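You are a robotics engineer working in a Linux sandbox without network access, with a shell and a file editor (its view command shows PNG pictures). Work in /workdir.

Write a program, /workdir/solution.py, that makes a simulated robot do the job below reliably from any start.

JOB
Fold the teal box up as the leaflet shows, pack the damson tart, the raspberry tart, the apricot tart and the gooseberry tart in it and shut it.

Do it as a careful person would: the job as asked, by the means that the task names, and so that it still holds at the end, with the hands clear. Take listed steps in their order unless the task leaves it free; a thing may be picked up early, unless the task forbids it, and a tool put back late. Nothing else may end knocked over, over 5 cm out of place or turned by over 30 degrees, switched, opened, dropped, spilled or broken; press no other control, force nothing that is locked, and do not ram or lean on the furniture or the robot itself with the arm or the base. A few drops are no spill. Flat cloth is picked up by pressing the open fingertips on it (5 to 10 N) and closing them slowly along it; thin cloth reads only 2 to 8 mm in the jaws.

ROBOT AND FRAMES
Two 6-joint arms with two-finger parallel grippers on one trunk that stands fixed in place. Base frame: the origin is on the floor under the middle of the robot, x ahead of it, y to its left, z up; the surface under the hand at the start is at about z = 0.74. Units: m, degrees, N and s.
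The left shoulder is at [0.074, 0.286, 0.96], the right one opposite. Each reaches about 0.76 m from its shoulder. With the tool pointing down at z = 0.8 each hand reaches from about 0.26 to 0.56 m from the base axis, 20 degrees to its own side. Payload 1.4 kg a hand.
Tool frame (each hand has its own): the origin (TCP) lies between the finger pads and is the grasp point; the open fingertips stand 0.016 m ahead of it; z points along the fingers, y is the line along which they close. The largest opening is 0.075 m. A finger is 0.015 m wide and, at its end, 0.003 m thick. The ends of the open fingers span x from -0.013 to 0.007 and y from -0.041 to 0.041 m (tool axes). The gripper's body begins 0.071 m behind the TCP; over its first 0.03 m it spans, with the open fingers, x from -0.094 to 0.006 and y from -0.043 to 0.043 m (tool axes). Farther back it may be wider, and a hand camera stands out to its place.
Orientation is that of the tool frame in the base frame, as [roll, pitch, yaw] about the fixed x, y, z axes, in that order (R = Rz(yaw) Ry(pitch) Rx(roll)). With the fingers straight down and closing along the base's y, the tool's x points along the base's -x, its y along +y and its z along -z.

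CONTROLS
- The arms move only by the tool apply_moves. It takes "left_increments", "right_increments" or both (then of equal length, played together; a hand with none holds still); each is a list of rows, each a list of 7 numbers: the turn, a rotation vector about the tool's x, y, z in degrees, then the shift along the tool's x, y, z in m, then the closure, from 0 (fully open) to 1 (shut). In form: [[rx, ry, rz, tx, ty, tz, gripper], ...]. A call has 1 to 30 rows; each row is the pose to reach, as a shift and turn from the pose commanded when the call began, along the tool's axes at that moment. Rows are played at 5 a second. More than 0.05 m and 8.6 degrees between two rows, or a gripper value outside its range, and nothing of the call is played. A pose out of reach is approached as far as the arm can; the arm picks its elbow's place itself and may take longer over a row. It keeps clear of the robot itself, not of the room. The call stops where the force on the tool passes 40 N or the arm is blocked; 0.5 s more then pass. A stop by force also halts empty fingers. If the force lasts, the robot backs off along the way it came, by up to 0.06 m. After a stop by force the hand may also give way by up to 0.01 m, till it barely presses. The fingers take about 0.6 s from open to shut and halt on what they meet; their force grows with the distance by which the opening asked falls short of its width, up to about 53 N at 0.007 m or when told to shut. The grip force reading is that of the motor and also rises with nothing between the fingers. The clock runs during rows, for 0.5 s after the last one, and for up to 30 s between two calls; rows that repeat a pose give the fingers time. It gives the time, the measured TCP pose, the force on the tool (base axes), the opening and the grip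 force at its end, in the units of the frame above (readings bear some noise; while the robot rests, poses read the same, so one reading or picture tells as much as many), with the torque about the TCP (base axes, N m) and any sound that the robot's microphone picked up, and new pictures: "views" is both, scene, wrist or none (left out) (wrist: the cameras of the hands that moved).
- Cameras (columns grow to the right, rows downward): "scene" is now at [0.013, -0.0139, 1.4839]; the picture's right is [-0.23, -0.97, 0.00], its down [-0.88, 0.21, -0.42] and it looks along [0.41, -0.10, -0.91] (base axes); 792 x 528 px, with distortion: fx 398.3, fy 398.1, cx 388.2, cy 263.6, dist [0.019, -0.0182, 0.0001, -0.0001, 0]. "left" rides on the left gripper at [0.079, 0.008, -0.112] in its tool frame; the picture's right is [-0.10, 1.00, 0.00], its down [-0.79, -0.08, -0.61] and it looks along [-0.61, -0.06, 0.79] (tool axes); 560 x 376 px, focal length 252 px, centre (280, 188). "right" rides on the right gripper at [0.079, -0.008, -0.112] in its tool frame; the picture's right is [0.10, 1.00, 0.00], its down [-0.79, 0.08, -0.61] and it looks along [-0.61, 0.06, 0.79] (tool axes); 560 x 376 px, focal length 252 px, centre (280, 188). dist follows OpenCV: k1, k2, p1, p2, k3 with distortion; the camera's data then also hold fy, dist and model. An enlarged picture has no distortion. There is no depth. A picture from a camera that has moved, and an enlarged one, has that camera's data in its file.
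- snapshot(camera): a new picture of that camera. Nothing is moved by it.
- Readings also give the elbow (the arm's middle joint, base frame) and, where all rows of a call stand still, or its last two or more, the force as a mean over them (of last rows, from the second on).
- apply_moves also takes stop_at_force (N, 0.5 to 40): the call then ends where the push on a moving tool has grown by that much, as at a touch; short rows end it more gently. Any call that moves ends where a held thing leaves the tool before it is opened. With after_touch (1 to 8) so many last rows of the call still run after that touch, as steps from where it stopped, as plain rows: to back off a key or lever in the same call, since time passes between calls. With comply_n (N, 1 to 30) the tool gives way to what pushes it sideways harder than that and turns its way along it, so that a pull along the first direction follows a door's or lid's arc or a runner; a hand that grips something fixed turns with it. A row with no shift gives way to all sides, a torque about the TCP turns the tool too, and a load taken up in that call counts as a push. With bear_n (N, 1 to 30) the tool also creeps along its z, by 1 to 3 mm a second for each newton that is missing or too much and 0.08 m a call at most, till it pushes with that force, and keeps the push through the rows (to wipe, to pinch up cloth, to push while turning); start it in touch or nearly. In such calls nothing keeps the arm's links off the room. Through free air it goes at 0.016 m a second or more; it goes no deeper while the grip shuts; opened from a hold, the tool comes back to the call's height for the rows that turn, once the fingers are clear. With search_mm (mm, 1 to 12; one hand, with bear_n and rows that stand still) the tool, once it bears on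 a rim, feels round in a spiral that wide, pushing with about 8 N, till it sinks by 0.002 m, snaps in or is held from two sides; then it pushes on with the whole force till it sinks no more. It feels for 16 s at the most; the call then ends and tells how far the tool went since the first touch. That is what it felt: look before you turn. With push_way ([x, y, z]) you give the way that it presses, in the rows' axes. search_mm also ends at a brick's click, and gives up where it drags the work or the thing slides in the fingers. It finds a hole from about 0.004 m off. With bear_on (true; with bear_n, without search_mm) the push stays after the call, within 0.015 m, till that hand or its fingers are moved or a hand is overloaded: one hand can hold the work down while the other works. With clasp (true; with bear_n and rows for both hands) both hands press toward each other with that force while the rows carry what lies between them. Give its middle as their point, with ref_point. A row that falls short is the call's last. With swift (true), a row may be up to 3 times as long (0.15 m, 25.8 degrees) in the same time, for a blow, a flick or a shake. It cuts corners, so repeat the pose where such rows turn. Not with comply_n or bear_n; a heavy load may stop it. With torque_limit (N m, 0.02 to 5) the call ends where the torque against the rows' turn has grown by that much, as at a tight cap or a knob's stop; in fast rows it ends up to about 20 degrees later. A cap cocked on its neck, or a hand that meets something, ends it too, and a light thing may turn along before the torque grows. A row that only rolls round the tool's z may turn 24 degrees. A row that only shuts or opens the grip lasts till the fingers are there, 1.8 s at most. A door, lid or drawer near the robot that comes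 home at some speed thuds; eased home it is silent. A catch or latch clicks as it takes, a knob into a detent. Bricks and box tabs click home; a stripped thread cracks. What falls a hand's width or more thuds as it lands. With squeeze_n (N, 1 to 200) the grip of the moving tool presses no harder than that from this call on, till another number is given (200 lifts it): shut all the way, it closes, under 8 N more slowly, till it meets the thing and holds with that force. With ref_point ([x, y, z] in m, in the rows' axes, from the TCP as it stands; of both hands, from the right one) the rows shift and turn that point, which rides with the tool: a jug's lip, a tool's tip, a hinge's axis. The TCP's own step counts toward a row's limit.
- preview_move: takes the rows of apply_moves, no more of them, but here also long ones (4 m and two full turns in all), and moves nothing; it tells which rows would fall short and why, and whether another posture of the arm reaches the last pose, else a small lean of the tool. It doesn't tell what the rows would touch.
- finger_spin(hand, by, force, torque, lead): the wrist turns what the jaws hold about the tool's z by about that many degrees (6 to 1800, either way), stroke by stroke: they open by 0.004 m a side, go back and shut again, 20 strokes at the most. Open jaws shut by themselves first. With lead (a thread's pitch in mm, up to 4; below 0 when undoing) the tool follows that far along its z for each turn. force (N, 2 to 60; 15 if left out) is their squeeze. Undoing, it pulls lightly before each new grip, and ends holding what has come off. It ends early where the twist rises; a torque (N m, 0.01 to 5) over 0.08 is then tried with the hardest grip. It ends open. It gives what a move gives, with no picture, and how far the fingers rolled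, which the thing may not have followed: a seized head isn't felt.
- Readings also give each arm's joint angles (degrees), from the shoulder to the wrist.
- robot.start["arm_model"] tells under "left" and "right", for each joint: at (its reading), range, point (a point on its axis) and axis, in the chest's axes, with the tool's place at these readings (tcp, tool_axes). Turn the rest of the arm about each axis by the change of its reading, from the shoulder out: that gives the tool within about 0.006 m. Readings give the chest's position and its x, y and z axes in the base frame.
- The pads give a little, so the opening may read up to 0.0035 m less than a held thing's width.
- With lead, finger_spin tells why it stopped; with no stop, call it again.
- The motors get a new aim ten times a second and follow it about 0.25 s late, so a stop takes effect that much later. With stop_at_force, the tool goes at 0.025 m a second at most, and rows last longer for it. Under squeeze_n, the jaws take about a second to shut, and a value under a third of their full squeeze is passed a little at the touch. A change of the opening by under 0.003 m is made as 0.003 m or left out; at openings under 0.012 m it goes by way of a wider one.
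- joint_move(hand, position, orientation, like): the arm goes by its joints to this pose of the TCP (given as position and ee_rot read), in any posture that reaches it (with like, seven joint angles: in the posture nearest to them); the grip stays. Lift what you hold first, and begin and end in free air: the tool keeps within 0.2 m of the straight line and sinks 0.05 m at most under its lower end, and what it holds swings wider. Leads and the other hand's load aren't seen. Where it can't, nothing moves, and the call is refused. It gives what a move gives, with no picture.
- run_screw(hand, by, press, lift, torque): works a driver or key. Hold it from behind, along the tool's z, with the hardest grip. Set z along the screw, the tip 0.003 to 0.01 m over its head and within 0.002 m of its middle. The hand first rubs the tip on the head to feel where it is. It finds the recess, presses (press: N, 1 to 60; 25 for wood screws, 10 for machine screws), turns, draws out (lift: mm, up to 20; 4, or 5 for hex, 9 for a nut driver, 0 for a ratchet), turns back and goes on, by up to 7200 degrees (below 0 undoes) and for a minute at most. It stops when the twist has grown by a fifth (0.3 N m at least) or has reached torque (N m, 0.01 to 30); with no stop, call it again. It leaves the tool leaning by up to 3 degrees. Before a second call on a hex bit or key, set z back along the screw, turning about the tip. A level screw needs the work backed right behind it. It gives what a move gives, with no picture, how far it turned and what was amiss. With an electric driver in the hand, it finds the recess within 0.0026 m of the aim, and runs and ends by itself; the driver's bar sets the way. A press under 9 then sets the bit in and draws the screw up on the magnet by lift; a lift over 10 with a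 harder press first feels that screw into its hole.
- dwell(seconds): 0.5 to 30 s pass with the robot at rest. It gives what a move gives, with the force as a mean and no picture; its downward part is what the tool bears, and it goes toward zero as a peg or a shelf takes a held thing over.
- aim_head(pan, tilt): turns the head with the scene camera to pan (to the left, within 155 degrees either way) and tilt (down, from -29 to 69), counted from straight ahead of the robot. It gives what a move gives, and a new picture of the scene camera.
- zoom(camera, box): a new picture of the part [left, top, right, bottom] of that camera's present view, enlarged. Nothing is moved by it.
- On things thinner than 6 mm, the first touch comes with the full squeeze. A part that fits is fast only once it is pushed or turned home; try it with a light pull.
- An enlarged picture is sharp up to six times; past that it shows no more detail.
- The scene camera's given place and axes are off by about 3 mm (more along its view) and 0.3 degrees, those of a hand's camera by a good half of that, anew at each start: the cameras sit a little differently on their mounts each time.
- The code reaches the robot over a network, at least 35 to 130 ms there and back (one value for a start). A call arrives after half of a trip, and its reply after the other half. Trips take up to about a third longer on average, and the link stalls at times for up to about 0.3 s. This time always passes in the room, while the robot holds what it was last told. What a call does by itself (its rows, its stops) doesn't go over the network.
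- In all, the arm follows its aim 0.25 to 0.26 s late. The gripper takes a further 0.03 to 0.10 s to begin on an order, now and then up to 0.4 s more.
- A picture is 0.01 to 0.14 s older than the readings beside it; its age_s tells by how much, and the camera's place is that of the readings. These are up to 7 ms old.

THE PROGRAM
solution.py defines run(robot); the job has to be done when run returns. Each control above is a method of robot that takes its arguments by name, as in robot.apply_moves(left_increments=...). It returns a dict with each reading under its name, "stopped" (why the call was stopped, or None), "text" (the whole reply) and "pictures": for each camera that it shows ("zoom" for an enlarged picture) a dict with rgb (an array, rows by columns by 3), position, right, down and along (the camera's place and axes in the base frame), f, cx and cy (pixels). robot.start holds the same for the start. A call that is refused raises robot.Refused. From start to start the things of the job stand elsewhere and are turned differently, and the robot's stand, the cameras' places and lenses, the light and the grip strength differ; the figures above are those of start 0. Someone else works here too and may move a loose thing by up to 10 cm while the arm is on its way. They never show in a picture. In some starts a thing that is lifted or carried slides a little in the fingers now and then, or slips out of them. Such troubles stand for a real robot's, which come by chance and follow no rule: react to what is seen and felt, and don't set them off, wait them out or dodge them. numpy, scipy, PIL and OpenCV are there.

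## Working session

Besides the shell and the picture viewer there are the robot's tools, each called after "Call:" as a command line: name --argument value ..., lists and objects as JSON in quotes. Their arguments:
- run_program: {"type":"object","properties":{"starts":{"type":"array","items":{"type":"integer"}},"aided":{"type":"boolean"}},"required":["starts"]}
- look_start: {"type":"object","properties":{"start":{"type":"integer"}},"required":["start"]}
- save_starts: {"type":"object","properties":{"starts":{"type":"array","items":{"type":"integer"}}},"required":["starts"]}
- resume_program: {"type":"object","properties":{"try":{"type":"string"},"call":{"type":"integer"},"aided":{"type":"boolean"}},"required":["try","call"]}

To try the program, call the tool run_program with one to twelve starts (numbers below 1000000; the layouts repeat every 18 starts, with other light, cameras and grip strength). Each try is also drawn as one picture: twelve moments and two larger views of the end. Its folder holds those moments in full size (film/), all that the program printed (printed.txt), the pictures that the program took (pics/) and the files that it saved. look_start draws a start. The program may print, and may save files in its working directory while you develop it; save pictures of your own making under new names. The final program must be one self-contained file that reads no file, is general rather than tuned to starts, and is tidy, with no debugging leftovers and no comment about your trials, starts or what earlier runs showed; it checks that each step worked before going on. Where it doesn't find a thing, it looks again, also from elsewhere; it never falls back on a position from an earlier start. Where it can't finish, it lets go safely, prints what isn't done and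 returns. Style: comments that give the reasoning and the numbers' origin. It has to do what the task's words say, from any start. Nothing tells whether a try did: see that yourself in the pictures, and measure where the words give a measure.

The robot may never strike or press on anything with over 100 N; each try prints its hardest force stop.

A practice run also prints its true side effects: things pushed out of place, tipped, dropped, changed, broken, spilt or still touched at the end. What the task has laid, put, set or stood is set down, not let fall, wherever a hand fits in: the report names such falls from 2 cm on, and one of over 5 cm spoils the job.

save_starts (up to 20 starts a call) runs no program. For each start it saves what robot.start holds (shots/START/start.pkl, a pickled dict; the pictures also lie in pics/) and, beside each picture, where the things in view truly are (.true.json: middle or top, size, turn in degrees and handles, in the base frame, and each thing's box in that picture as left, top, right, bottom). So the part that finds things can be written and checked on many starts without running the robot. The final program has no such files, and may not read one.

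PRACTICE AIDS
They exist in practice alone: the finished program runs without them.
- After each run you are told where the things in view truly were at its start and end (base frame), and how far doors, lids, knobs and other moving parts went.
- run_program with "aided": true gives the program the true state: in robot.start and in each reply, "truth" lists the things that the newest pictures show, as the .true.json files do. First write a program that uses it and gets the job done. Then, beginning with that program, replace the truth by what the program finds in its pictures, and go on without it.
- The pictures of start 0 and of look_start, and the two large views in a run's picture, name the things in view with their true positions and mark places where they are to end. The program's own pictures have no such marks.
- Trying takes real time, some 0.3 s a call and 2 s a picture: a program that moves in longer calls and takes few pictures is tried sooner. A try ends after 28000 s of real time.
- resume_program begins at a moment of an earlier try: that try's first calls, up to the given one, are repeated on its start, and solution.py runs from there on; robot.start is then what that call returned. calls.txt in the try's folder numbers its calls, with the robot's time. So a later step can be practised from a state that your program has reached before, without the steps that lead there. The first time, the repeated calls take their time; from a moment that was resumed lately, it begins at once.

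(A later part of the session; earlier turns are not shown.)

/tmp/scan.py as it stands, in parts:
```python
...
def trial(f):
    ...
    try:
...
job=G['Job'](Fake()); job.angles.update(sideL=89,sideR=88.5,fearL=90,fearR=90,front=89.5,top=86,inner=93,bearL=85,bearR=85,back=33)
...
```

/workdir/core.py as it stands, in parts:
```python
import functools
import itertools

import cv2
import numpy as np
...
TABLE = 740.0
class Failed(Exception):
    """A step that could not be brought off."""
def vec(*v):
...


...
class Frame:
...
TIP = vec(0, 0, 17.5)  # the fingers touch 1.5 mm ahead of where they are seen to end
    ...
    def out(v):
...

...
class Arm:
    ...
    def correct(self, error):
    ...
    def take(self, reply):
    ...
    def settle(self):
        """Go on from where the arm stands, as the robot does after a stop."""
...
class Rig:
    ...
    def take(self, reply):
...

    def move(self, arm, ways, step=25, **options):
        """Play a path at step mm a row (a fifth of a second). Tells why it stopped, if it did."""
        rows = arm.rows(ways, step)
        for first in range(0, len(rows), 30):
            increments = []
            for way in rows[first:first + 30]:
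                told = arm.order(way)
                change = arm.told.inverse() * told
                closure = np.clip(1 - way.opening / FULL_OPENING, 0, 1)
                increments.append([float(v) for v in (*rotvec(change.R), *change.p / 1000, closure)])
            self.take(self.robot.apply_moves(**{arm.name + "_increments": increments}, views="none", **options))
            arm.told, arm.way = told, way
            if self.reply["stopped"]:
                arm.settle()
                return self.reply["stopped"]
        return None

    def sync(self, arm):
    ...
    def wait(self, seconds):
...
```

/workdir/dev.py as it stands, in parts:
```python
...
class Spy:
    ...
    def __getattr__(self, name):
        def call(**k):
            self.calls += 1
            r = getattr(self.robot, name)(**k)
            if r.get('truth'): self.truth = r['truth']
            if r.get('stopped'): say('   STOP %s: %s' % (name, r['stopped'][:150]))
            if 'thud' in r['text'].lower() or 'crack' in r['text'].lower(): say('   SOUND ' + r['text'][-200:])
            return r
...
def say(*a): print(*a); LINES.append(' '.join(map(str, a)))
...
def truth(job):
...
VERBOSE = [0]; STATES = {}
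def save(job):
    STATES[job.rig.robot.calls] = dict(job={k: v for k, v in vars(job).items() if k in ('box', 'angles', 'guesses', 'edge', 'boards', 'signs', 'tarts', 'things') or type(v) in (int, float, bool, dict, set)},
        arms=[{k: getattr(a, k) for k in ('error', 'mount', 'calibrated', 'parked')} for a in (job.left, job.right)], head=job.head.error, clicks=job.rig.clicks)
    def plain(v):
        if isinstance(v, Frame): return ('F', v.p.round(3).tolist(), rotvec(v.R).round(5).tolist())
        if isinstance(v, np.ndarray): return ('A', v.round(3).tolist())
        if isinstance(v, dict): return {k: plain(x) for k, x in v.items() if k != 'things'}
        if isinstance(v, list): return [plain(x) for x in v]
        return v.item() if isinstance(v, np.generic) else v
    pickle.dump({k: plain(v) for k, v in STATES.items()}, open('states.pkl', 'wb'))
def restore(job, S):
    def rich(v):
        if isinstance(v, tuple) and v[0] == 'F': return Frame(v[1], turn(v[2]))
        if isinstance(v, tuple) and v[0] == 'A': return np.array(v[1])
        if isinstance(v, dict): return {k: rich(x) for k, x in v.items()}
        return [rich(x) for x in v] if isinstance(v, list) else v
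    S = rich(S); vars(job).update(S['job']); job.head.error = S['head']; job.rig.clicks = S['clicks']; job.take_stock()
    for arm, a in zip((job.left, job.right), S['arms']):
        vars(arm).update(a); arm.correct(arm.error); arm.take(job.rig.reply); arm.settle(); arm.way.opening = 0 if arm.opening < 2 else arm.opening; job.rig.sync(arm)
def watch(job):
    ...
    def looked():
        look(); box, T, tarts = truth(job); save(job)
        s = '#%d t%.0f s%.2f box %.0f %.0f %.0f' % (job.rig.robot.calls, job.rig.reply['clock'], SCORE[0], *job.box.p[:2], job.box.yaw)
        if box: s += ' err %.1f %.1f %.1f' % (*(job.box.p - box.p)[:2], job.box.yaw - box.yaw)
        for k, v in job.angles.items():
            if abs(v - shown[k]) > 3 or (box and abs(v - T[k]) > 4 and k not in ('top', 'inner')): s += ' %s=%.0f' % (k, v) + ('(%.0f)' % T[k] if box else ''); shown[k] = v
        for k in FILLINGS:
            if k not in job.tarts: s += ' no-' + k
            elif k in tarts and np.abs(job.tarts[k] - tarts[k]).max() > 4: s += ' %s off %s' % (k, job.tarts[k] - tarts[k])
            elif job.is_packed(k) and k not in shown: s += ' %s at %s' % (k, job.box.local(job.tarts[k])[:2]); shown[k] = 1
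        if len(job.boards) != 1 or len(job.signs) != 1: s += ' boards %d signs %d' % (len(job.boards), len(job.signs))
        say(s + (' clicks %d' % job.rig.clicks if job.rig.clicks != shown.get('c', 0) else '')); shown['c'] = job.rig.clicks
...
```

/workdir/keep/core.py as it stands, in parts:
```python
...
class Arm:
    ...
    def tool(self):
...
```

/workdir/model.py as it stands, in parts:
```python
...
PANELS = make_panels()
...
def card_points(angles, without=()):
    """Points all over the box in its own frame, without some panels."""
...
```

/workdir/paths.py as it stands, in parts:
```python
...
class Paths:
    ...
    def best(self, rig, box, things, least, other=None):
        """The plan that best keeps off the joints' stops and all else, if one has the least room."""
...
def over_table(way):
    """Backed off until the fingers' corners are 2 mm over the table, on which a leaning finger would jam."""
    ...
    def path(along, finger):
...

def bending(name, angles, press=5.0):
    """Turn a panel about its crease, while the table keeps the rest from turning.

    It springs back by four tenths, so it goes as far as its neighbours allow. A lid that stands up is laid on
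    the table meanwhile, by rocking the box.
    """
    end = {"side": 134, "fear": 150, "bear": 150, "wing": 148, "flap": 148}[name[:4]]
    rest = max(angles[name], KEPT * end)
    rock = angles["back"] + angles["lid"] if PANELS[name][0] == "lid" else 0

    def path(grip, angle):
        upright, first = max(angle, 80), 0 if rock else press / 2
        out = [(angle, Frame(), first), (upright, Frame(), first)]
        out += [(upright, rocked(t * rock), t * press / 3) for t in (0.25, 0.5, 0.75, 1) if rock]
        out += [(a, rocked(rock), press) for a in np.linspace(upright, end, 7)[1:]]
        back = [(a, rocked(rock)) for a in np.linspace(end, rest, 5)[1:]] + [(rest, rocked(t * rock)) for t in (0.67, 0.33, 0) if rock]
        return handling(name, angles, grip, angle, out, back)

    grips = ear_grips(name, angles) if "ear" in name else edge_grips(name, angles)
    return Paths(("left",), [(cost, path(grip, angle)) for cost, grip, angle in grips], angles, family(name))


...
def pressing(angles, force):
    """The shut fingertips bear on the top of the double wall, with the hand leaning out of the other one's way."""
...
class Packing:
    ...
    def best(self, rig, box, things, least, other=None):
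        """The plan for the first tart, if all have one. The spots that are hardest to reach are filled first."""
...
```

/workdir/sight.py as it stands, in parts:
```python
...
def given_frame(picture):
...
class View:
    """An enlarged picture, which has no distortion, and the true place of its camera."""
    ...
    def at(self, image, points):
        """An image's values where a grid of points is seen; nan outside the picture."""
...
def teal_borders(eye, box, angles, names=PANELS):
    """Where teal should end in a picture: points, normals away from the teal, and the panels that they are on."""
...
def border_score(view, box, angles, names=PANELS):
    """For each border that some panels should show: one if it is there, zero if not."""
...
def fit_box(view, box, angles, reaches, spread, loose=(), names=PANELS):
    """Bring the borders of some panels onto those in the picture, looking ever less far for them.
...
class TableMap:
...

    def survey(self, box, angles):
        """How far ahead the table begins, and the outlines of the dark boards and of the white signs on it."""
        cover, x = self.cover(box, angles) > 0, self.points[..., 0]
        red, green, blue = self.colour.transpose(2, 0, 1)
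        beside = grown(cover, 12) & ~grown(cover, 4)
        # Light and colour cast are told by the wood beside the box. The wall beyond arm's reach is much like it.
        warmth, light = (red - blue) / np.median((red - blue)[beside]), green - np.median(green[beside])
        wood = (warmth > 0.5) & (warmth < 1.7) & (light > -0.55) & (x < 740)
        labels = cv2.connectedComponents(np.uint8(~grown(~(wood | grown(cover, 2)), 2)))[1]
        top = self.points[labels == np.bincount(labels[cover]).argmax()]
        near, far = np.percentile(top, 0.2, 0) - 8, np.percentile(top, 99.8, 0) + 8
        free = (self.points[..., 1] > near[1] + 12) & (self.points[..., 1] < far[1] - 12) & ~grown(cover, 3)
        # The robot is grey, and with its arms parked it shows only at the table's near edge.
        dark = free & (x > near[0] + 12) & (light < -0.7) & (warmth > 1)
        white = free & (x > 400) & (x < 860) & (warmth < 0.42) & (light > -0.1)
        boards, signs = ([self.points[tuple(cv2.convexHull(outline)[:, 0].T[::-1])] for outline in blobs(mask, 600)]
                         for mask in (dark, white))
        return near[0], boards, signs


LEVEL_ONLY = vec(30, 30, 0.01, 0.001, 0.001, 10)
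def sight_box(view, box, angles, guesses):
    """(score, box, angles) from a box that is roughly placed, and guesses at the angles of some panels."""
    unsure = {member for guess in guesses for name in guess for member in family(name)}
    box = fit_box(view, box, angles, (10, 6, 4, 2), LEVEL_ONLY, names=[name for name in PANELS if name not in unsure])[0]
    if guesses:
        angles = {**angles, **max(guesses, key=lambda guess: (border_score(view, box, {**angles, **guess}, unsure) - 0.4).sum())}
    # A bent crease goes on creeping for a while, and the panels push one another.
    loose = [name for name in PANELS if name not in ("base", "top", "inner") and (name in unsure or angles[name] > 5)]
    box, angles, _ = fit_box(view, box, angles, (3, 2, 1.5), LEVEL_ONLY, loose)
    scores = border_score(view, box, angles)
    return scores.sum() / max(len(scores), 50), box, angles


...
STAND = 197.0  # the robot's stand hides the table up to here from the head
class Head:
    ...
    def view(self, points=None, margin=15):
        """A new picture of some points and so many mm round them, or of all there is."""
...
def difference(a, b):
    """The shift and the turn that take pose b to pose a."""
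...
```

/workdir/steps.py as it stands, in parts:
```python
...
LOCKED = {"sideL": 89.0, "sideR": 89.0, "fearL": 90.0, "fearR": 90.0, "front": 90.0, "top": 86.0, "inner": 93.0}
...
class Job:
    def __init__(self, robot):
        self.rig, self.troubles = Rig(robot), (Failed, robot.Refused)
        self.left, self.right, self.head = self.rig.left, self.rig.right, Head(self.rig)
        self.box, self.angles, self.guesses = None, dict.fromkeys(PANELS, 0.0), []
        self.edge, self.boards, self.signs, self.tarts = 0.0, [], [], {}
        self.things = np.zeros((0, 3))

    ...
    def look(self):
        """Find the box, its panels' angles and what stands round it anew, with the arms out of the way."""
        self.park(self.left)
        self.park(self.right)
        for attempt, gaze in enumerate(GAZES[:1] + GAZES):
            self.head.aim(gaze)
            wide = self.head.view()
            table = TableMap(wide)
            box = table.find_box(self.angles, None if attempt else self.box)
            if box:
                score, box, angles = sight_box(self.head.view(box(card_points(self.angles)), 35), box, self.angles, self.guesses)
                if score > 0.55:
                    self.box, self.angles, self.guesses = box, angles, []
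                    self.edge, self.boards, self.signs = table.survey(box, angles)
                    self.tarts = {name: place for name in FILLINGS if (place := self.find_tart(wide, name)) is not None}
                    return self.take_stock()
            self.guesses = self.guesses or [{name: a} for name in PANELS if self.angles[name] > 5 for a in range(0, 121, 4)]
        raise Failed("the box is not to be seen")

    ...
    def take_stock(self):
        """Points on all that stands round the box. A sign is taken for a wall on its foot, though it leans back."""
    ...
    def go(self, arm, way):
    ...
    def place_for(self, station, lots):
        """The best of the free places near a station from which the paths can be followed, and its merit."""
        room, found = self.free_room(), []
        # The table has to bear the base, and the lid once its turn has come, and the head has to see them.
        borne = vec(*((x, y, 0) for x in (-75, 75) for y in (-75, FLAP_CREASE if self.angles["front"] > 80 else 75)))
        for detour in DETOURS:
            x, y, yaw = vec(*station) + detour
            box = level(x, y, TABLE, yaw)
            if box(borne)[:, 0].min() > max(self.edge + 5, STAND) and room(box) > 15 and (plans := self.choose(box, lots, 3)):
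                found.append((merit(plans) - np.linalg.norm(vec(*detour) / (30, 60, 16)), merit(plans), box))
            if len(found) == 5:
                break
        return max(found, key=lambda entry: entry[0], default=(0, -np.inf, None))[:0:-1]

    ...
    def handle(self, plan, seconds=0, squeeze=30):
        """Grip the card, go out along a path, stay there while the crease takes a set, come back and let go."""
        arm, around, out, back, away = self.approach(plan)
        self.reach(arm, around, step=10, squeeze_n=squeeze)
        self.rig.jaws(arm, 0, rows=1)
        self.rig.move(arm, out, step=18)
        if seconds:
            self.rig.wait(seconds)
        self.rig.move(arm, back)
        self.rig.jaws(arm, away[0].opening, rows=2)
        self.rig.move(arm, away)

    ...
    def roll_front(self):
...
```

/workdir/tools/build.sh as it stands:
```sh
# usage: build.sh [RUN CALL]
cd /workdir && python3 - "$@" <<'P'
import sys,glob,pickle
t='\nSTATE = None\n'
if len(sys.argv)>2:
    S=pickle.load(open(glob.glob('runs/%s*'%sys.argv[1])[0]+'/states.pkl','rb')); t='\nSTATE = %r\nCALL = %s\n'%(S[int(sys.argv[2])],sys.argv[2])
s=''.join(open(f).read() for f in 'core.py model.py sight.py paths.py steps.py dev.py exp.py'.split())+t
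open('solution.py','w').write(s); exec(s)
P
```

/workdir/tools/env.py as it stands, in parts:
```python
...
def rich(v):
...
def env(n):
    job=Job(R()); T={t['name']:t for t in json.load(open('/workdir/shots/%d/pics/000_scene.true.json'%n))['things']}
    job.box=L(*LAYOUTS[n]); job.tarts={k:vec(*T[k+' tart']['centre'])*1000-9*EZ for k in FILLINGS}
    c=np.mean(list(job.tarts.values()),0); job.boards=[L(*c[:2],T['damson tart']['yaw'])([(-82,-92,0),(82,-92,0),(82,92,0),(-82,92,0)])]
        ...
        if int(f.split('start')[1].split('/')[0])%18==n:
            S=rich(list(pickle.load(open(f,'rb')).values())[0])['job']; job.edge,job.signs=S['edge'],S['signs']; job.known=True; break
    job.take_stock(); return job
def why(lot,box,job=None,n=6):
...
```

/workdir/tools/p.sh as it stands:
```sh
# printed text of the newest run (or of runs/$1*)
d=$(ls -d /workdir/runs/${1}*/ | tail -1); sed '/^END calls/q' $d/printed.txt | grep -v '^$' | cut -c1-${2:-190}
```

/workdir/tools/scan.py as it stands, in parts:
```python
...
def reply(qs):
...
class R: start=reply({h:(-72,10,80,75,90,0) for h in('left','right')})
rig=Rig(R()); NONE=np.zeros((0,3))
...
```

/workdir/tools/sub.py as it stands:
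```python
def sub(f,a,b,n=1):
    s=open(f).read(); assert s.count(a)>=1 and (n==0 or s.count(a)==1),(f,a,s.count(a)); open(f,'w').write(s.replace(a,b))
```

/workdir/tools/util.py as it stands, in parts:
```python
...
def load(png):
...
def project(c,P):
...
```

```bash
cd /workdir && sh tools/p.sh
```

```text
#139 t234 s0.93 box 440 156 -18 sideL=15
== raising the sides
  shift to 380 240 10
#153 t265 s0.93 box 406 241 10 err -6.3 0.9 0.1
  bend l-0.4 29s
   STOP apply_moves: stopped in row 1 (left hand): the held thing left the tool; the commanded pose is now the measured one
#168 t308 s0.93 box 415 245 12 err -6.0 1.0 0.2 sideL=11(11)
  pinch l8.0 0s
#182 t342 s0.97 box 417 245 12 err -6.4 0.6 0.1 sideL=16(16)
  bend l-2.0 0s
#197 t383 s0.90 box 411 243 13 err -5.5 0.7 0.3 sideL=80(80)
== raising the sides
  pinch l8.0 0s
#209 t414 s0.92 box 409 243 13 err -6.1 0.7 0.1 sideR=15(15)
  shift to 360 240 15
#223 t446 s0.83 box 361 240 15 err -5.5 0.9 0.2 boards 2 signs 1
  bend l4.7 29s
   STOP apply_moves: stopped in row 16 (left hand): the held thing left the tool; the commanded pose is now the measured one
#236 t480 s0.56 box 334 235 13 err -3.3 0.9 0.5 sideR=50(50) boards 2 signs 1
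  bend l6.8 0s
   STOP apply_moves: stopped in row 10 (left hand): the force on the tool passed its limit at 51 N (the readings are from after the stop); the commanded pose is now the me
#249 t514 s0.80 box 343 231 13 err -5.4 0.7 0.2 sideR=61(61) boards 2 signs 1
  bend l7.2 0s
#262 t549 s0.80 box 345 229 12 err -5.5 0.7 0.2 sideR=78(78) boards 2 signs 1
== turning the front ears in
  bend l6.7 0s
#277 t594 s0.80 box 340 232 15 err -5.5 0.8 0.1 fearL=85(85) boards 2 signs 1
== turning the front ears in
  shift to 360 260 10
#291 t626 s0.88 box 363 259 11 err -6.0 0.7 0.2 boards 2 signs 1
  bend l6.2 33s
#306 t668 s0.92 box 371 267 6 err -5.7 0.8 0.2 fearR=83(83) boards 2 signs 1
== rolling the front wall over
  roll_front l7.0 r3.8 0s
   STOP apply_moves: stopped in row 12 (right hand): the held thing left the tool; the commanded pose is now the measured one
rolling the front wall over: the right arm met something on its way
   poor sight 0.54
#345 t741 s0.55 box 372 273 6 err -4.6 1.0 0.3 front=41(41) top=45(45) inner=25(25) sideR=93(93) fearR=89(89) sideL=89(89) fearL=90(90) boards 2 signs 1
  roll_front l8.0 r2.5 0s
rolling the front wall over: the box has been moved
   poor sight 0.55
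#356 t760 s0.71 box 372 273 6 err -5.7 0.8 0.2 sideR=98(98) sideL=79(79) boards 2 signs 1
  roll_front l7.0 r2.5 0s
rolling the front wall over: the box has been moved
#365 t778 s0.70 box 372 273 6 err -5.7 0.9 0.2 boards 2 signs 1
  roll_front l7.0 r2.4 0s
rolling the front wall over: the box has been moved
#374 t795 s0.71 box 372 273 6 err -5.6 0.9 0.2 boards 2 signs 1
  roll_front l7.0 r2.4 0s
rolling the front wall over: the box has been moved
#383 t812 s0.70 box 372 273 6 err -5.7 0.9 0.2 boards 2 signs 1
  roll_front l7.0 r2.4 0s
rolling the front wall over: the box has been moved
#392 t829 s0.70 box 372 273 6 err -5.7 0.9 0.2 boards 2 signs 1
FAILED rolling the front wall over
END calls 392 real 647s
```

```bash
cd /workdir && cat tools/mont.py; ls runs/062_start25/pics/*.png | xargs -n1 basename | tr '\n' ' '; sed -n '223,249p' runs/062_start25/calls.txt | tr '\n' ';'
```

```text
import sys,cv2,glob,numpy as np
# usage: mont.py run pattern cols [width] [first] [last]
run=sorted(glob.glob('runs/'+sys.argv[1]+'*'))[-1]
fs=sorted(sum([glob.glob(run+'/pics/*'+p+'.png') for p in sys.argv[2].split(',')],[])); cols=int(sys.argv[3]); w=int(sys.argv[4]) if len(sys.argv)>4 else 792
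if len(sys.argv)>5: fs=fs[int(sys.argv[5]):(int(sys.argv[6]) if len(sys.argv)>6 else None)]
ims=[]
for f in fs:
    im=cv2.resize(cv2.imread(f),(w,w*2//3),interpolation=cv2.INTER_AREA); im=(255*(im/255.)**0.7).astype(np.uint8)
    cv2.putText(im,f.split('/')[-1][:-4],(3,14),0,0.5,(0,255,255),1); ims.append(im)
while len(ims)%cols: ims.append(0*ims[0])
cv2.imwrite('/tmp/a.png',np.vstack([np.hstack(ims[i:i+cols]) for i in range(0,len(ims),cols)]))
164_zoom.png 168_scene.png 169_zoom.png 170_zoom.png 173_zoom.png 185_zoom.png 186_zoom.png 190_zoom.png 202_zoom.png 203_zoom.png 207_zoom.png 218_zoom.png 219_zoom.png 223_zoom.png 235_zoom.png 236_zoom.png 238_zoom.png 249_zoom.png 250_zoom.png 253_zoom.png 264_zoom.png 265_zoom.png 267_zoom.png 278_zoom.png 279_zoom.png 281_zoom.png 292_zoom.png 293_zoom.png 296_zoom.png 306_zoom.png 307_zoom.png 311_zoom.png 323_zoom.png 324_zoom.png 327_zoom.png 338_zoom.png 339_zoom.png 342_zoom.png 354_zoom.png 355_zoom.png 357_zoom.png 393_zoom.png 394_zoom.png 395_zoom.png 396_zoom.png 398_zoom.png 404_zoom.png 405_zoom.png 406_zoom.png 407_zoom.png 409_zoom.png 416_zoom.png 417_zoom.png 419_zoom.png 425_zoom.png 426_zoom.png 428_zoom.png 434_zoom.png 435_zoom.png 438_zoom.png 444_zoom.png 445_zoom.png 223 445.7 s zoom;224 453.0 s apply_moves;225 453.0 s zoom;226 454.8 s apply_moves;227 456.3 s apply_moves;228 460.4 s apply_moves;229 467.9 s dwell;230 470.7 s apply_moves;231 472.1 s apply_moves;232 473.0 s apply_moves;233 479.2 s apply_moves;234 480.0 s joint_move;235 480.1 s zoom;236 480.3 s zoom;237 487.6 s apply_moves;238 487.6 s zoom;239 490.2 s apply_moves;240 491.6 s apply_moves;241 494.5 s apply_moves;242 502.1 s dwell;243 505.0 s apply_moves;244 506.2 s apply_moves;245 507.2 s apply_moves;246 513.4 s apply_moves;247 514.1 s joint_move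;248 514.2 s zoom;249 514.4 s zoom;
```

```bash
cd /workdir && cat runs/062_start25/pics/265_zoom.json | head -c 600; cat > tools/over.py <<'E'
# usage: over.py RUN pic:call[:w] ...   draws the state of that call on the picture -> /tmp/a.png
exec(open('/workdir/tools/env.py').read())
def rundir(r): return sorted(glob.glob('/workdir/runs/%s*'%r))[-1]
def pic(r,n):
    f=glob.glob(rundir(r)+'/pics/%03d_*.png'%n)[0]; d=json.load(open(f[:-4]+'.json')); d['rgb']=cv2.imread(f)[...,::-1].copy(); return d
def state(r,c):
    S=rich(pickle.load(open(rundir(r)+'/states.pkl','rb'))[c]); job=Job(R()); vars(job).update(S['job']); job.head.error=S['head']; job.take_stock()
    for arm,a in zip((job.left,job.right),S['arms']): vars(arm).update(a); arm.correct(arm.error); arm.take(R.start); arm.settle()
    return job
def view_of(p,job):
    v=View(p,given_frame(p)*job.head.error); cv2.fillPoly(v.teal,[np.int32(v.project([(x,y,TABLE) for x,y in ((0,-600),(STAND,-600),(STAND,600),(0,600))]))],np.nan); return v
def draw(p,v,box,angles,job=None):
    im=(255*(p['rgb'][...,::-1]/255.)**0.7).astype(np.uint8).copy()
    P,N,_=teal_borders(v.frame.p,box,angles); t=v.at(v.teal,P[:,None]+vec(-1.5,1.5)[:,None]*N[:,None]); s=t[:,0]-t[:,1]
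    for q,k in zip(v.project(P),s): cv2.circle(im,tuple(np.int32(q*4)),4,(0,255,255) if k>.5 else (0,0,255),-1,shift=2)
    for o in (job.boards+job.signs) if job else (): cv2.polylines(im,[np.int32(v.project(o))],True,(255,0,255))
    return im
def sheet(ims,cols=2,w=640):
    ims=[cv2.resize(i,(w,w*2//3),interpolation=cv2.INTER_AREA) for i in ims]; cols=min(cols,len(ims))
    while len(ims)%cols: ims.append(0*ims[0])
    cv2.imwrite('/tmp/a.png',np.vstack([np.hstack(ims[i:i+cols]) for i in range(0,len(ims),cols)]))
if 'LIB' not in globals():
    ims=[]
    for a in sys.argv[2:]:
        n,c=map(int,a.split(':')); job=state(sys.argv[1],c); p=pic(sys.argv[1],n); ims.append(draw(p,view_of(p,job),job.box,job.angles,job))
    sheet(ims)
E
python3 tools/over.py 062 264:236 265:236 355:306 445:392
```

```text
{"position": [0.0196, 0.0115, 1.4895], "right": [0.1736, -0.9848, 0.0], "down": [-0.8533, -0.1504, -0.4993], "along": [0.4917, 0.0867, -0.8664], "f": 1044.5, "cx": 701.5, "cy": 189.2, "age_s": 0.036}
```

View /tmp/a.png

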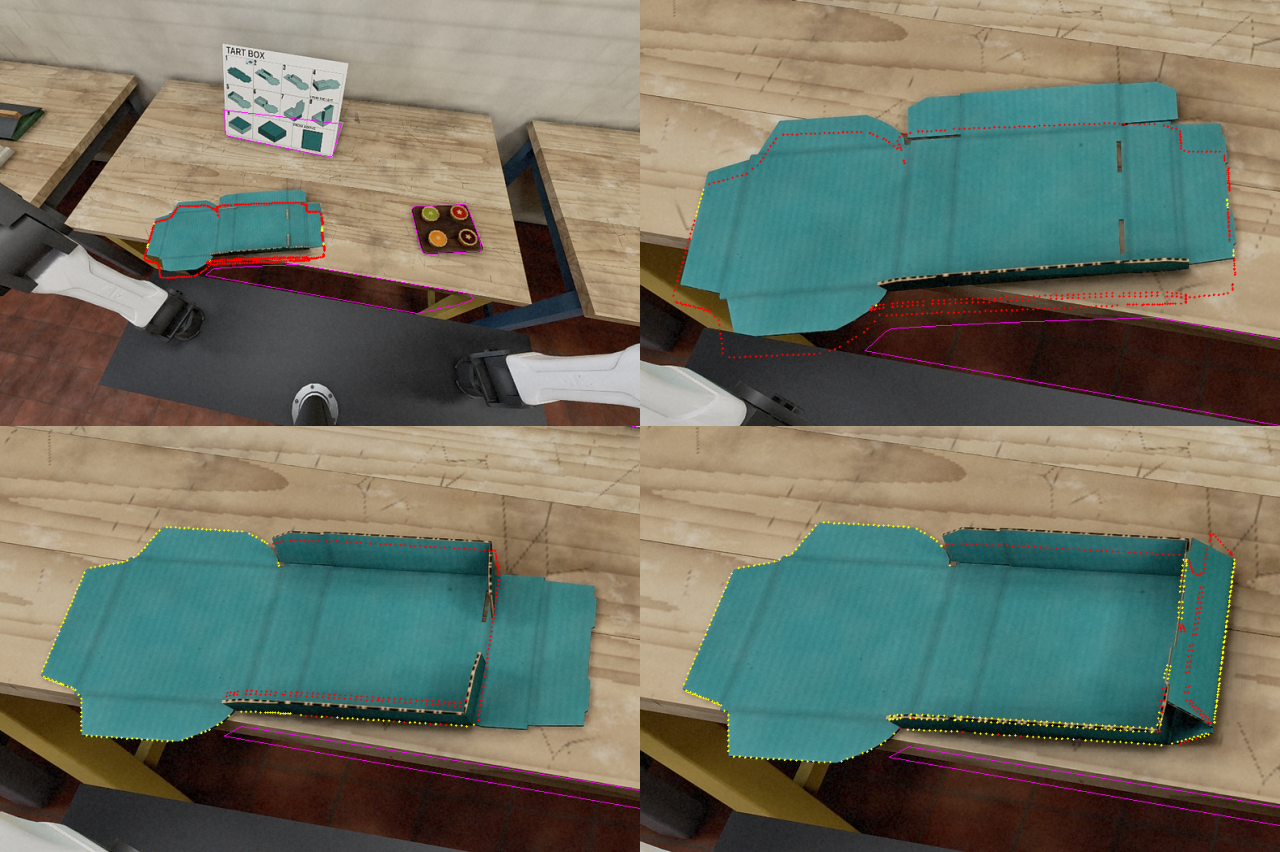

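```bash
cd /workdir && python3 - <<'E'
exec(open('tools/sub.py').read())
sub('dev.py',"    STATES[job.rig.robot.calls] = dict(job=","    state = dict(zoom=job.rig.robot.zoomed, job=")
sub('dev.py',"    pickle.dump({k: plain(v) for k, v in STATES.items()}, open('states.pkl', 'wb'))","    STATES[job.rig.robot.calls] = plain(state); pickle.dump(STATES, open('states.pkl', 'wb'))")
sub('dev.py',"            if r.get('truth'): self.truth = r['truth']","            if r.get('truth'): self.truth = r['truth']\n            if name == 'zoom': self.pics += 1; self.zoomed = [self.pics, r['pictures']['zoom']['f'], r['pictures']['zoom']['cx']]")
sub('dev.py',"say('   STOP %s: %s' % (name, r['stopped'][:150]))","say('   STOP #%d %s' % (self.calls, r['stopped'].split(';')[0].split('(the read')[0].replace('stopped in ', '').replace('the force on the tool passed its limit at', 'force')[:120]))")
sub('dev.py',"('(%.0f)' % T[k] if box else '')","('(%.0f)' % T[k] if box and T[k] != v else '')")
sub('tools/over.py',"""    ims=[]
    for a in sys.argv[2:]:
        n,c=map(int,a.split(':')); job=state(sys.argv[1],c); p=pic(sys.argv[1],n); ims.append""","""    ims=[]
    for a in sys.argv[2:]:
        c=int(a.rstrip('w')); job=state(sys.argv[1],c); p=pic_at(sys.argv[1],c,a[-1]=='w'); ims.append""")
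sub('tools/over.py',"def state(r,c):","""def pic_at(r,c,wide=False):
    k,f,cx=pickle.load(open(rundir(r)+'/states.pkl','rb'))[c]['zoom']; fs=sorted(glob.glob(rundir(r)+'/pics/*_zoom.json'),key=lambda f:int(os.path.basename(f).split('_')[0]))
    i=next(i for i in range(k-1,len(fs)) if abs(json.load(open(fs[i]))['f']-f)+abs(json.load(open(fs[i]))['cx']-cx)<.2)
    return pic(r,int(os.path.basename(fs[i-wide]).split('_')[0]))
def state(r,c):""")
sub('tools/over.py',"RUN pic:call[:w] ...","RUN call[w] ...")
E
cat > /tmp/t1.py <<'E'
LIB=1
exec(open('/workdir/tools/over.py').read())
ims=[]
for n,c,a in ((279,236,dict(FLAT,sideL=80,sideR=50)),(293,249,dict(FLAT,sideL=80,sideR=61))):
    job=state('062',c); p=pic('062',n); ims.append(draw(p,view_of(p,job),job.box,a,job))
sheet(ims,2,792)
E
python3 /tmp/t1.py
```

```text
(no output)
```

View /tmp/a.png

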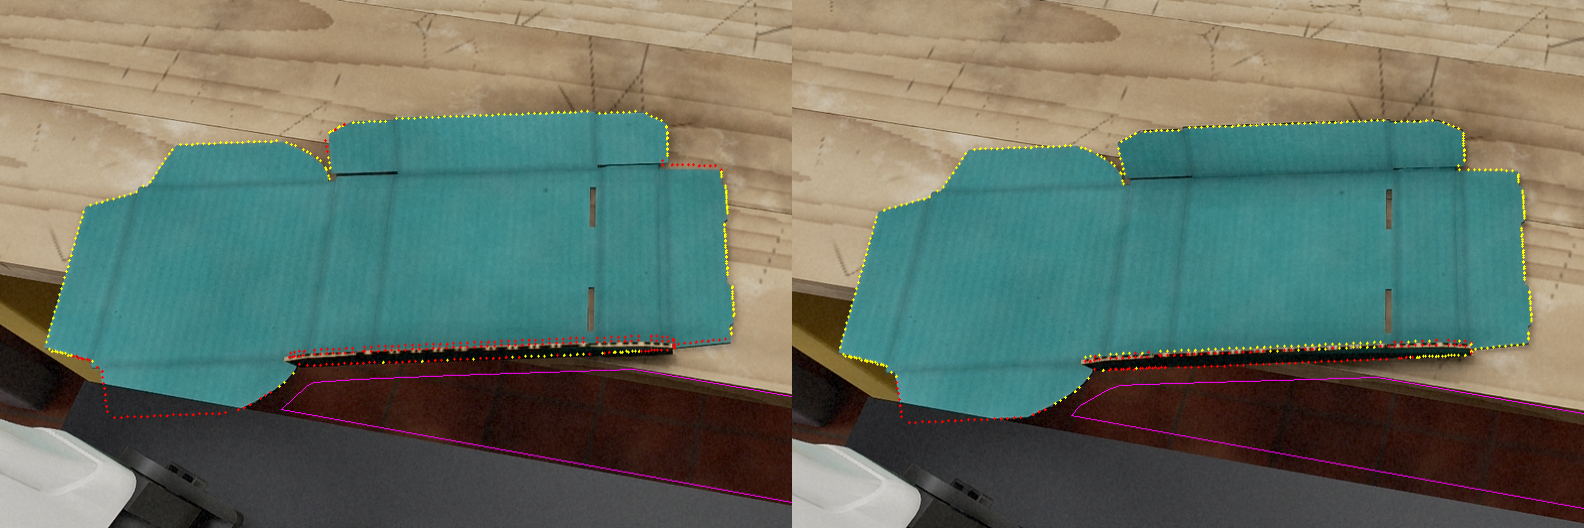

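```bash
cd /workdir
python3 - <<'E'
exec(open('tools/sub.py').read())
sub('core.py','''    def move(self, arm, ways, step=25, **options):
        """Play a path at step mm a row (a fifth of a second). Tells why it stopped, if it did."""
        rows = arm.rows(ways, step)
        for first in range(0, len(rows), 30):
            increments = []
            for way in rows[first:first + 30]:''','''    def move(self, arm, ways, step=25, holding=False, **options):
        """Play a path at step mm a row (a fifth of a second). Tells why it stopped, if it met something."""
        rows = arm.rows(ways, step)
        while rows:
            increments = []
            for way in rows[:30]:''')
sub('core.py','''            arm.told, arm.way = told, way
            if self.reply["stopped"]:
                arm.settle()
                return self.reply["stopped"]
        return None
''','''            arm.told, arm.way, stop, played = told, way, self.reply["stopped"], 30
            if stop:
                played = int(row[1]) if (row := re.search(r"row (\\d+)", stop)) else 1
                arm.way = rows[:played][-1]
                arm.settle()
                if "left the tool" not in stop:
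                    return stop
                if holding:  # card that springs off the fingers stops the robot as well, but is no reason to
                    raise Failed("the %s hand lost its hold" % arm.name)
            rows = rows[played:]
        return None
''')
sub('core.py','import itertools\n','import itertools\nimport re\n')
sub('steps.py','''        self.rig.move(arm, out, step=18)
        if seconds:
            self.rig.wait(seconds)
        self.rig.move(arm, back)
''','''        self.rig.move(arm, out[:1], step=4, holding=True)  # the jaws are slow to follow a panel that turns in them
        if self.rig.move(arm, out[1:], step=18, holding=True):
            back = back[np.argmin([np.linalg.norm(difference(way.tool, arm.tool)) for way in back]):]
        elif seconds:
            self.rig.wait(seconds)
        self.rig.move(arm, back, holding=True)
''')
sub('paths.py','def bending(name, angles, press=5.0):','def bending(name, angles, press=5.0):')
sub('paths.py','''    end = {"side": 134, "fear": 150, "bear": 150, "wing": 148, "flap": 148}[name[:4]]
''','''    # A side that lies low gives too short a grip for the whole way, so it is first brought half up.
    end = {"side": 134 if angles[name] > 28 else 90, "fear": 150, "bear": 150, "wing": 148, "flap": 148}[name[:4]]
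''')
sub('sight.py','''    def survey(self, box, angles):
        """How far ahead the table begins, and the outlines of the dark boards and of the white signs on it."""''','''    def survey(self, box, angles, extent=None):
        """The table's nearest and farthest corner, unless known, and the outlines of the dark boards and white signs on it."""''')
sub('sight.py','''        near, far = np.percentile(top, 0.2, 0) - 8, np.percentile(top, 99.8, 0) + 8''','''        near, far = extent or (np.percentile(top, 0.2, 0) - 8, np.percentile(top, 99.8, 0) + 8)''')
sub('sight.py','return near[0], boards, signs','return [near, far], boards, signs')
sub('steps.py','self.edge, self.boards, self.signs = table.survey(box, angles)','self.table, self.boards, self.signs = table.survey(box, angles, self.table)')
sub('steps.py','self.edge, self.boards, self.signs, self.tarts = 0.0, [], [], {}','self.table, self.boards, self.signs, self.tarts = None, [], [], {}')
sub('steps.py','max(self.edge + 5, STAND)','max(self.table[0][0] + 5, STAND)')
sub('dev.py',"'guesses', 'edge',","'guesses', 'table',")
sub('dev.py',"job.rig.clicks = S['clicks']; job.take_stock()","job.rig.clicks = S['clicks']; job.take_stock(); job.table = job.table or [vec(243,-470,740),vec(760,740,740)]")
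sub('tools/env.py',"job.edge,job.signs=S['edge'],S['signs']","job.edge,job.signs=S['table'][0][0] if 'table' in S else S['edge'],S['signs']")
sub('tools/env.py',"    job.take_stock(); return job","    job.table=[vec(job.edge,-470,740),vec(760,740,740)]; job.take_stock(); return job")
sub('sight.py','''    box = fit_box(view, box, angles, (10, 6, 4, 2), LEVEL_ONLY, names=[name for name in PANELS if name not in unsure])[0]
    if guesses:
        angles = {**angles, **max(guesses, key=lambda guess: (border_score(view, box, {**angles, **guess}, unsure) - 0.4).sum())}
    # A bent crease goes on creeping for a while, and the panels push one another.
    loose = [name for name in PANELS if name not in ("base", "top", "inner") and (name in unsure or angles[name] > 5)]
''','''    # A bent crease goes on creeping for a while, and the panels push one another.
    loose = [name for name in PANELS if name in unsure or angles[name] > 5]
    box = fit_box(view, box, angles, (10, 6, 4, 2), LEVEL_ONLY, loose, [name for name in PANELS if name not in unsure])[0]
    if guesses:
        angles = {**angles, **max(guesses, key=lambda guess: (border_score(view, box, {**angles, **guess}, unsure) - 0.4).sum())}
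''')
E
python3 -c "
import pickle
S=pickle.load(open('runs/062_start25/states.pkl','rb')); print([(k,round(v['job']['edge'])) for k,v in S.items()])"
cat > exp.py <<'E'
def main(job):
    job.angles.update(sideL=79,sideR=78,fearL=84,fearR=83,front=0,top=0,inner=0); job.guesses=[]
    job.look(); VERBOSE[0]=1
    mv=job.rig.move
    def move(arm,*a,**k):
        r=mv(arm,*a,**k)
        if arm is job.right and arm.tool(TIP)[2]<TABLE+90 and k.get('step')!=40: job.head.view(job.box(card_points({})[card_points({})[:,1]<0]),20); T=truth(job)[1]; print('      ',' '.join('%s=%.0f'%(t['name'][9:],t['now']) for t in job.rig.robot.truth if 'now' in t and t['now']>2))
        return r
    job.rig.move=move
    try: job.roll_front()
    finally: job.look()
E
sh tools/build.sh 062 306
```

```text
[(139, 260), (153, 252), (168, 252), (182, 256), (197, 248), (209, 248), (223, 192), (236, 172), (249, 180), (262, 184), (277, 168), (291, 208), (306, 232), (345, 232), (356, 232), (365, 232), (374, 232), (383, 232), (392, 232)]
```

Call:
resume_program --try "062_start25" --call 306 --aided true

```text
start 25: the program ran to its end; ended at 749 s after 57 calls; force stops 1, the hardest at 51 N; side effects: none; picture: runs/063_start25/film.png
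truly, at the start (base frame, m): teal box middle [0.488, 0.114, 0.741], turned -16.0 degrees; damson tart middle [0.429, -0.376, 0.761], turned 12.0 degrees; teal box inside top [0.489, 0.116, 0.743], turned -16.0 degrees; raspberry tart middle [0.511, -0.358, 0.761], turned 35.0 degrees; apricot tart middle [0.41, -0.288, 0.761], turned 58.0 degrees; gooseberry tart middle [0.492, -0.27, 0.761], turned 81.0 degrees; teal box left front ear middle [0.356, 0.035, 0.741], turned to -0.0 degrees (shut 90.0, open 0.0); teal box left side middle [0.387, 0.143, 0.741], turned to 0.0 degrees (shut 90.0, open 0.0); teal box wall top middle [0.45, -0.019, 0.741], turned to -0.0 degrees (shut 90.0, open 0.0); teal box front wall middle [0.458, 0.008, 0.741], turned to -0.0 degrees (shut 90.0, open 0.0); teal box inner wall middle [0.443, -0.045, 0.741], turned to 0.0 degrees (shut 90.0, open 0.0); teal box left back ear middle [0.417, 0.249, 0.741], turned to 0.0 degrees (shut 90.0, open 0.0); teal box right front ear middle [0.559, -0.023, 0.741], turned to -0.0 degrees (shut 90.0, open 0.0); teal box back wall middle [0.518, 0.221, 0.741], turned to -0.0 degrees (shut 90.0, open 0.0); teal box right side middle [0.59, 0.085, 0.741], turned to 0.0 degrees (shut 90.0, open 0.0); cooling board middle [0.46, -0.323, 0.746], turned 12.0 degrees
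truly, at the end (base frame, m): teal box middle [0.376, 0.267, 0.742], turned 6.0 degrees; damson tart middle [0.429, -0.376, 0.761], turned 12.0 degrees; teal box inside top [0.376, 0.269, 0.743], turned 6.0 degrees; raspberry tart middle [0.511, -0.358, 0.761], turned 35.0 degrees; apricot tart middle [0.41, -0.288, 0.761], turned 58.0 degrees; gooseberry tart middle [0.492, -0.27, 0.761], turned 81.0 degrees; teal box left lid wing middle [0.257, 0.475, 0.742], turned to 0.2 degrees (shut 90.0, open 0.0); teal box lid flap middle [0.341, 0.582, 0.742], turned to 0.0 degrees (shut 90.0, open 0.0); teal box lid middle [0.352, 0.482, 0.741], turned to 0.0 degrees (shut 90.0, open 0.0); teal box left back ear middle [0.283, 0.368, 0.765], turned to -0.8 degrees (shut 90.0, open 0.0); teal box right lid wing middle [0.447, 0.496, 0.742], turned to 0.2 degrees (shut 90.0, open 0.0); teal box back wall middle [0.364, 0.377, 0.741], turned to -0.0 degrees (shut 90.0, open 0.0)
truly, parts that move: teal box left front ear turns from 90 (shut) to 0 (open) degrees: -0 at the start, -1.2 to 147.2 on the way, 89.6 at the end; teal box left side turns from 90 (shut) to 0 (open) degrees: 0 at the start, 0 to 134.9 on the way, 90.1 at the end; teal box wall top turns from 90 (shut) to 0 (open) degrees: -0 at the start, -0 to 97.4 on the way, 77.1 at the end; teal box front wall turns from 90 (shut) to 0 (open) degrees: -0 at the start, -0 to 90.9 on the way, 89.6 at the end; teal box inner wall turns from 90 (shut) to 0 (open) degrees: 0 at the start, 0 to 107.8 on the way, 101.9 at the end; teal box left back ear turns from 90 (shut) to 0 (open) degrees: 0 at the start, -0.8 to 0 on the way, -0.8 at the end; teal box right front ear turns from 90 (shut) to 0 (open) degrees: -0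 at the start, -1.3 to 145.1 on the way, 89.7 at the end; teal box back wall turns from 90 (shut) to 0 (open) degrees: -0 at the start, -0.2 to 1.6 on the way, -0 at the end


















































































































































































































































































































































































































































































































































































































































































































































































































































































































































































































































































































































































































































































































































































































































































































































































































































































































































































































































































































































































































































































































































































































































































































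











































































































































  roll_front l8.0 r3.8 0s
#363 t749 s0.96 box 371 268 7 err -5.2 1.4 0.3 front=80 top=63 inner=39 sideR=89 fearR=90 sideL=90 fearL=90
```

```bash
cd /workdir && sh tools/p.sh
```

```text
#312 t672 s0.95 box 371 267 6 err -5.8 0.8 0.2 sideR=78 fearR=83 sideL=79 fearL=85
  roll_front l8.0 r3.8 0s
    move:l at [-86.6  60.7  69.4] e [-0.8  0.7  0.4] F [ 3.  1. -0.] o30.5 g0  
    move:l at [-86.1  60.2  24.9] e [-0.3  0.2  0.9] F [-0.  2.  3.] o30.5 g0  
    move:l at [-85.7  60.3  24.4] e [0.1 0.3 0.4] F [-1.  0.  0.] o2.4 g31  
    move:l at [-81.4  64.8  55. ] e [ 0.1  0.4 -0.7] F [ 1. -0. -2.] o2.4 g31 back=1 lid=1 sideL=86 
    move:r at [  -1.2 -205.    49.9] e [-1.2 -0.   1.9] F [2. 2. 0.] o0.0 g45  
    move:r at [   1.3 -170.    13.4] e [ 1.3 -6.  -2.6] F [-1. -4. -3.] o0.0 g45 sideL=84 
       left side=84 left front ear=85 right front ear=82
    move:l at [-82.7  61.5  24.3] e [-1.2  1.5 -0.1] F [-0.  0.  9.] o2.4 g30 front=12 top=8 inner=7 back=0 lid=0 sideR=89 sideL=90 
    move:r at [  -0.5 -169.1   45.5] e [-0.5 -5.1 -4.5] F [ 0. -2. -4.] o0.0 g45 front=22 
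       inner wall=7 wall top=8 left side=90 front wall=22 left front ear=85 right front ear=82
    move:r at [   0.1 -150.5   68.7] e [ 0.1 -2.5 -1.3] F [-0. -1. -4.] o0.0 g45 front=38 fearL=86 
       inner wall=8 wall top=9 left side=90 front wall=38 left front ear=86 right front ear=82
    move:r at [  -1.9 -119.3   78.1] e [-1.9  0.7  2.1] F [-3. -5.  1.] o0.0 g46 front=60 top=8 inner=7 fearL=88 
       inner wall=7 wall top=8 left side=90 front wall=60 left front ear=88 right front ear=82
    move:r at [ -3.  -83.5  86.8] e [-3.   6.5  6.8] F [-3. -7.  4.] o45.1 g0 front=87 sideR=77 fearR=89 fearL=89 
       inner wall=6 wall top=7 front wall=87 left side=90 left front ear=90 right front ear=89 right side=77
    move:r at [ -3.7 -66.9  81. ] e [-3.7  3.1  2. ] F [-0. -5.  5.] o45.1 g0 front=91 top=19 inner=13 fearR=93 fearL=93 
       inner wall=13 wall top=19 front wall=91 left side=90 left front ear=93 right front ear=93 right side=77
    move:r at [ -4.3 -53.8  68. ] e [-4.3  1.2 -1. ] F [-2. -7.  4.] o45.1 g0 top=48 sideR=79 fearR=100 fearL=97 
       wall top=48 inner wall=13 front wall=91 left front ear=97 left side=90 right front ear=100 right side=79
    move:r at [ -3.2 -40.5  49.8] e [-3.2  5.5 -0.2] F [-4. -8.  7.] o45.6 g2 top=80 sideR=88 fearR=106 fearL=100 
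       wall top=80 inner wall=13 front wall=91 left front ear=100 left side=90 right front ear=106 right side=88
    move:r at [ -1.7 -38.5  35. ] e [-1.7  5.5  2. ] F [-7. -9. 10.] o45.6 g3 top=78 inner=37 sideR=92 fearR=103 
       inner wall=37 wall top=78 front wall=91 left front ear=99 left side=90 right front ear=103 right side=92
    move:r at [ -0.7 -47.2  17.6] e [-0.7  2.8 -1.4] F [3. 5. 4.] o38.4 g1 top=97 inner=44 sideR=90 fearR=92 fearL=90 
       inner wall=44 front wall=90 wall top=97 left front ear=90 right front ear=92 left side=90 right side=90
    move:r at [  1.6 -58.6  11.9] e [1.6 1.4 3.9] F [3. 5. 3.] o26.4 g2 inner=59 
       inner wall=59 front wall=90 wall top=97 left front ear=90 right front ear=91 left side=90 right side=90
    move:r at [  2.3 -68.2  12.4] e [2.3 5.8 4.4] F [1. 2. 3.] o21.6 g17 front=89 top=88 inner=74 sideR=89 fearR=90 
       inner wall=74 front wall=89 wall top=88 left front ear=90 right front ear=90 left side=90 right side=89
    move:r at [  2.2 -74.2  12. ] e [ 2.2 -0.2  4. ] F [-4. -5.  4.] o8.9 g29 front=90 top=72 inner=108 
       front wall=90 inner wall=108 wall top=72 left front ear=90 right front ear=90 left side=90 right side=88
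    move:r at [  1.4 -74.9  10.3] e [ 1.4 -0.9  2.3] F [-1. -0.  2.] o39.8 g0 top=75 inner=104 
       front wall=90 inner wall=104 wall top=75 left front ear=90 right front ear=90 left side=90 right side=88
    move:r at [ -0.7 -62.7  66.4] e [-0.7 -1.7 -1.6] F [-0. -2. -1.] o39.8 g0  
       wall top=76 inner wall=103 front wall=90 left front ear=90 left side=90 right front ear=90 right side=88
    move:r at [  4.2 -84.   83. ] e [-0.6 -0.8  1.8] F [2. 2. 1.] o0.0 g29  
    move:r at [  0.4 -83.4  77.2] e [ 0.4 -0.8 -2.8] F [-1. -0. -1.] o0.0 g29  
       wall top=77 left side=90 inner wall=102 front wall=90 right front ear=90 left front ear=90 right side=88
    move:l at [-81.7  60.   24.8] e [-0.2  0.   0.4] F [ 3.  2. -0.] o2.4 g31  
    move:l at [-81.8  60.3  24.7] e [-0.3  0.3  0.3] F [-0.  0.  1.] o30.2 g0  
    move:l at [-82.2  60.4  68.6] e [-0.7  0.4 -0.8] F [ 1. -1. -3.] o30.2 g0  
    move:l at [-179.5  372.4  279.3] e [ 0.7  0.1 -0.1] F [0. 1. 1.] o30.2 g0  
    move:r at [-320.7 -855.2  277.1] e [ 0.8 -1.3 -1.4] F [-0.  1. -3.] o0.0 g30 top=86 inner=93 sideL=89 
#363 t749 s0.96 box 371 268 7 err -5.2 1.4 0.3 front=80 top=63 inner=39 sideR=89 fearR=90 sideL=90 fearL=90
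END calls 363 real 154s
```

```bash
cd /workdir && cat > /tmp/t1.py <<'E'
LIB=1
exec(open('/workdir/tools/over.py').read())
job=state('063',363); p=pic_at('063',363); v=view_of(p,job)
ims=[draw(p,v,job.box,a)[90:410,312:792] for a in (job.angles,dict(job.angles,front=90,top=77,inner=102))]
sheet(ims,2,792)
E
python3 /tmp/t1.py
cat > exp.py <<'E'
def main(job):
    job.angles.update(LOCKED); job.guesses=[]
    job.look(); VERBOSE[0]=1; job.angles.update(LOCKED)
    for f in (8,14,20,26,32):
        plan=pressing(job.angles,f).best(job.rig,job.box,job.things,0)
        if f==8: job.go(job.right,plan.legs[0][0])
        job.rig.move(job.right,plan.legs[1][-1:]*3,step=8); print(f, job.rig.reply['text'][-150:] if 'ound' in job.rig.reply['text'] else '')
        job.head.view(job.box(card_points({})[card_points({})[:,1]<0]),20); print('      ',' '.join('%s=%.0f'%(t['name'][9:],t['now']) for t in job.rig.robot.truth if 'now' in t and t['now']>2))
    job.rig.move(job.right,plan.legs[0]); job.look()
E
sh tools/build.sh 063 363
```

```text
(no output)
```

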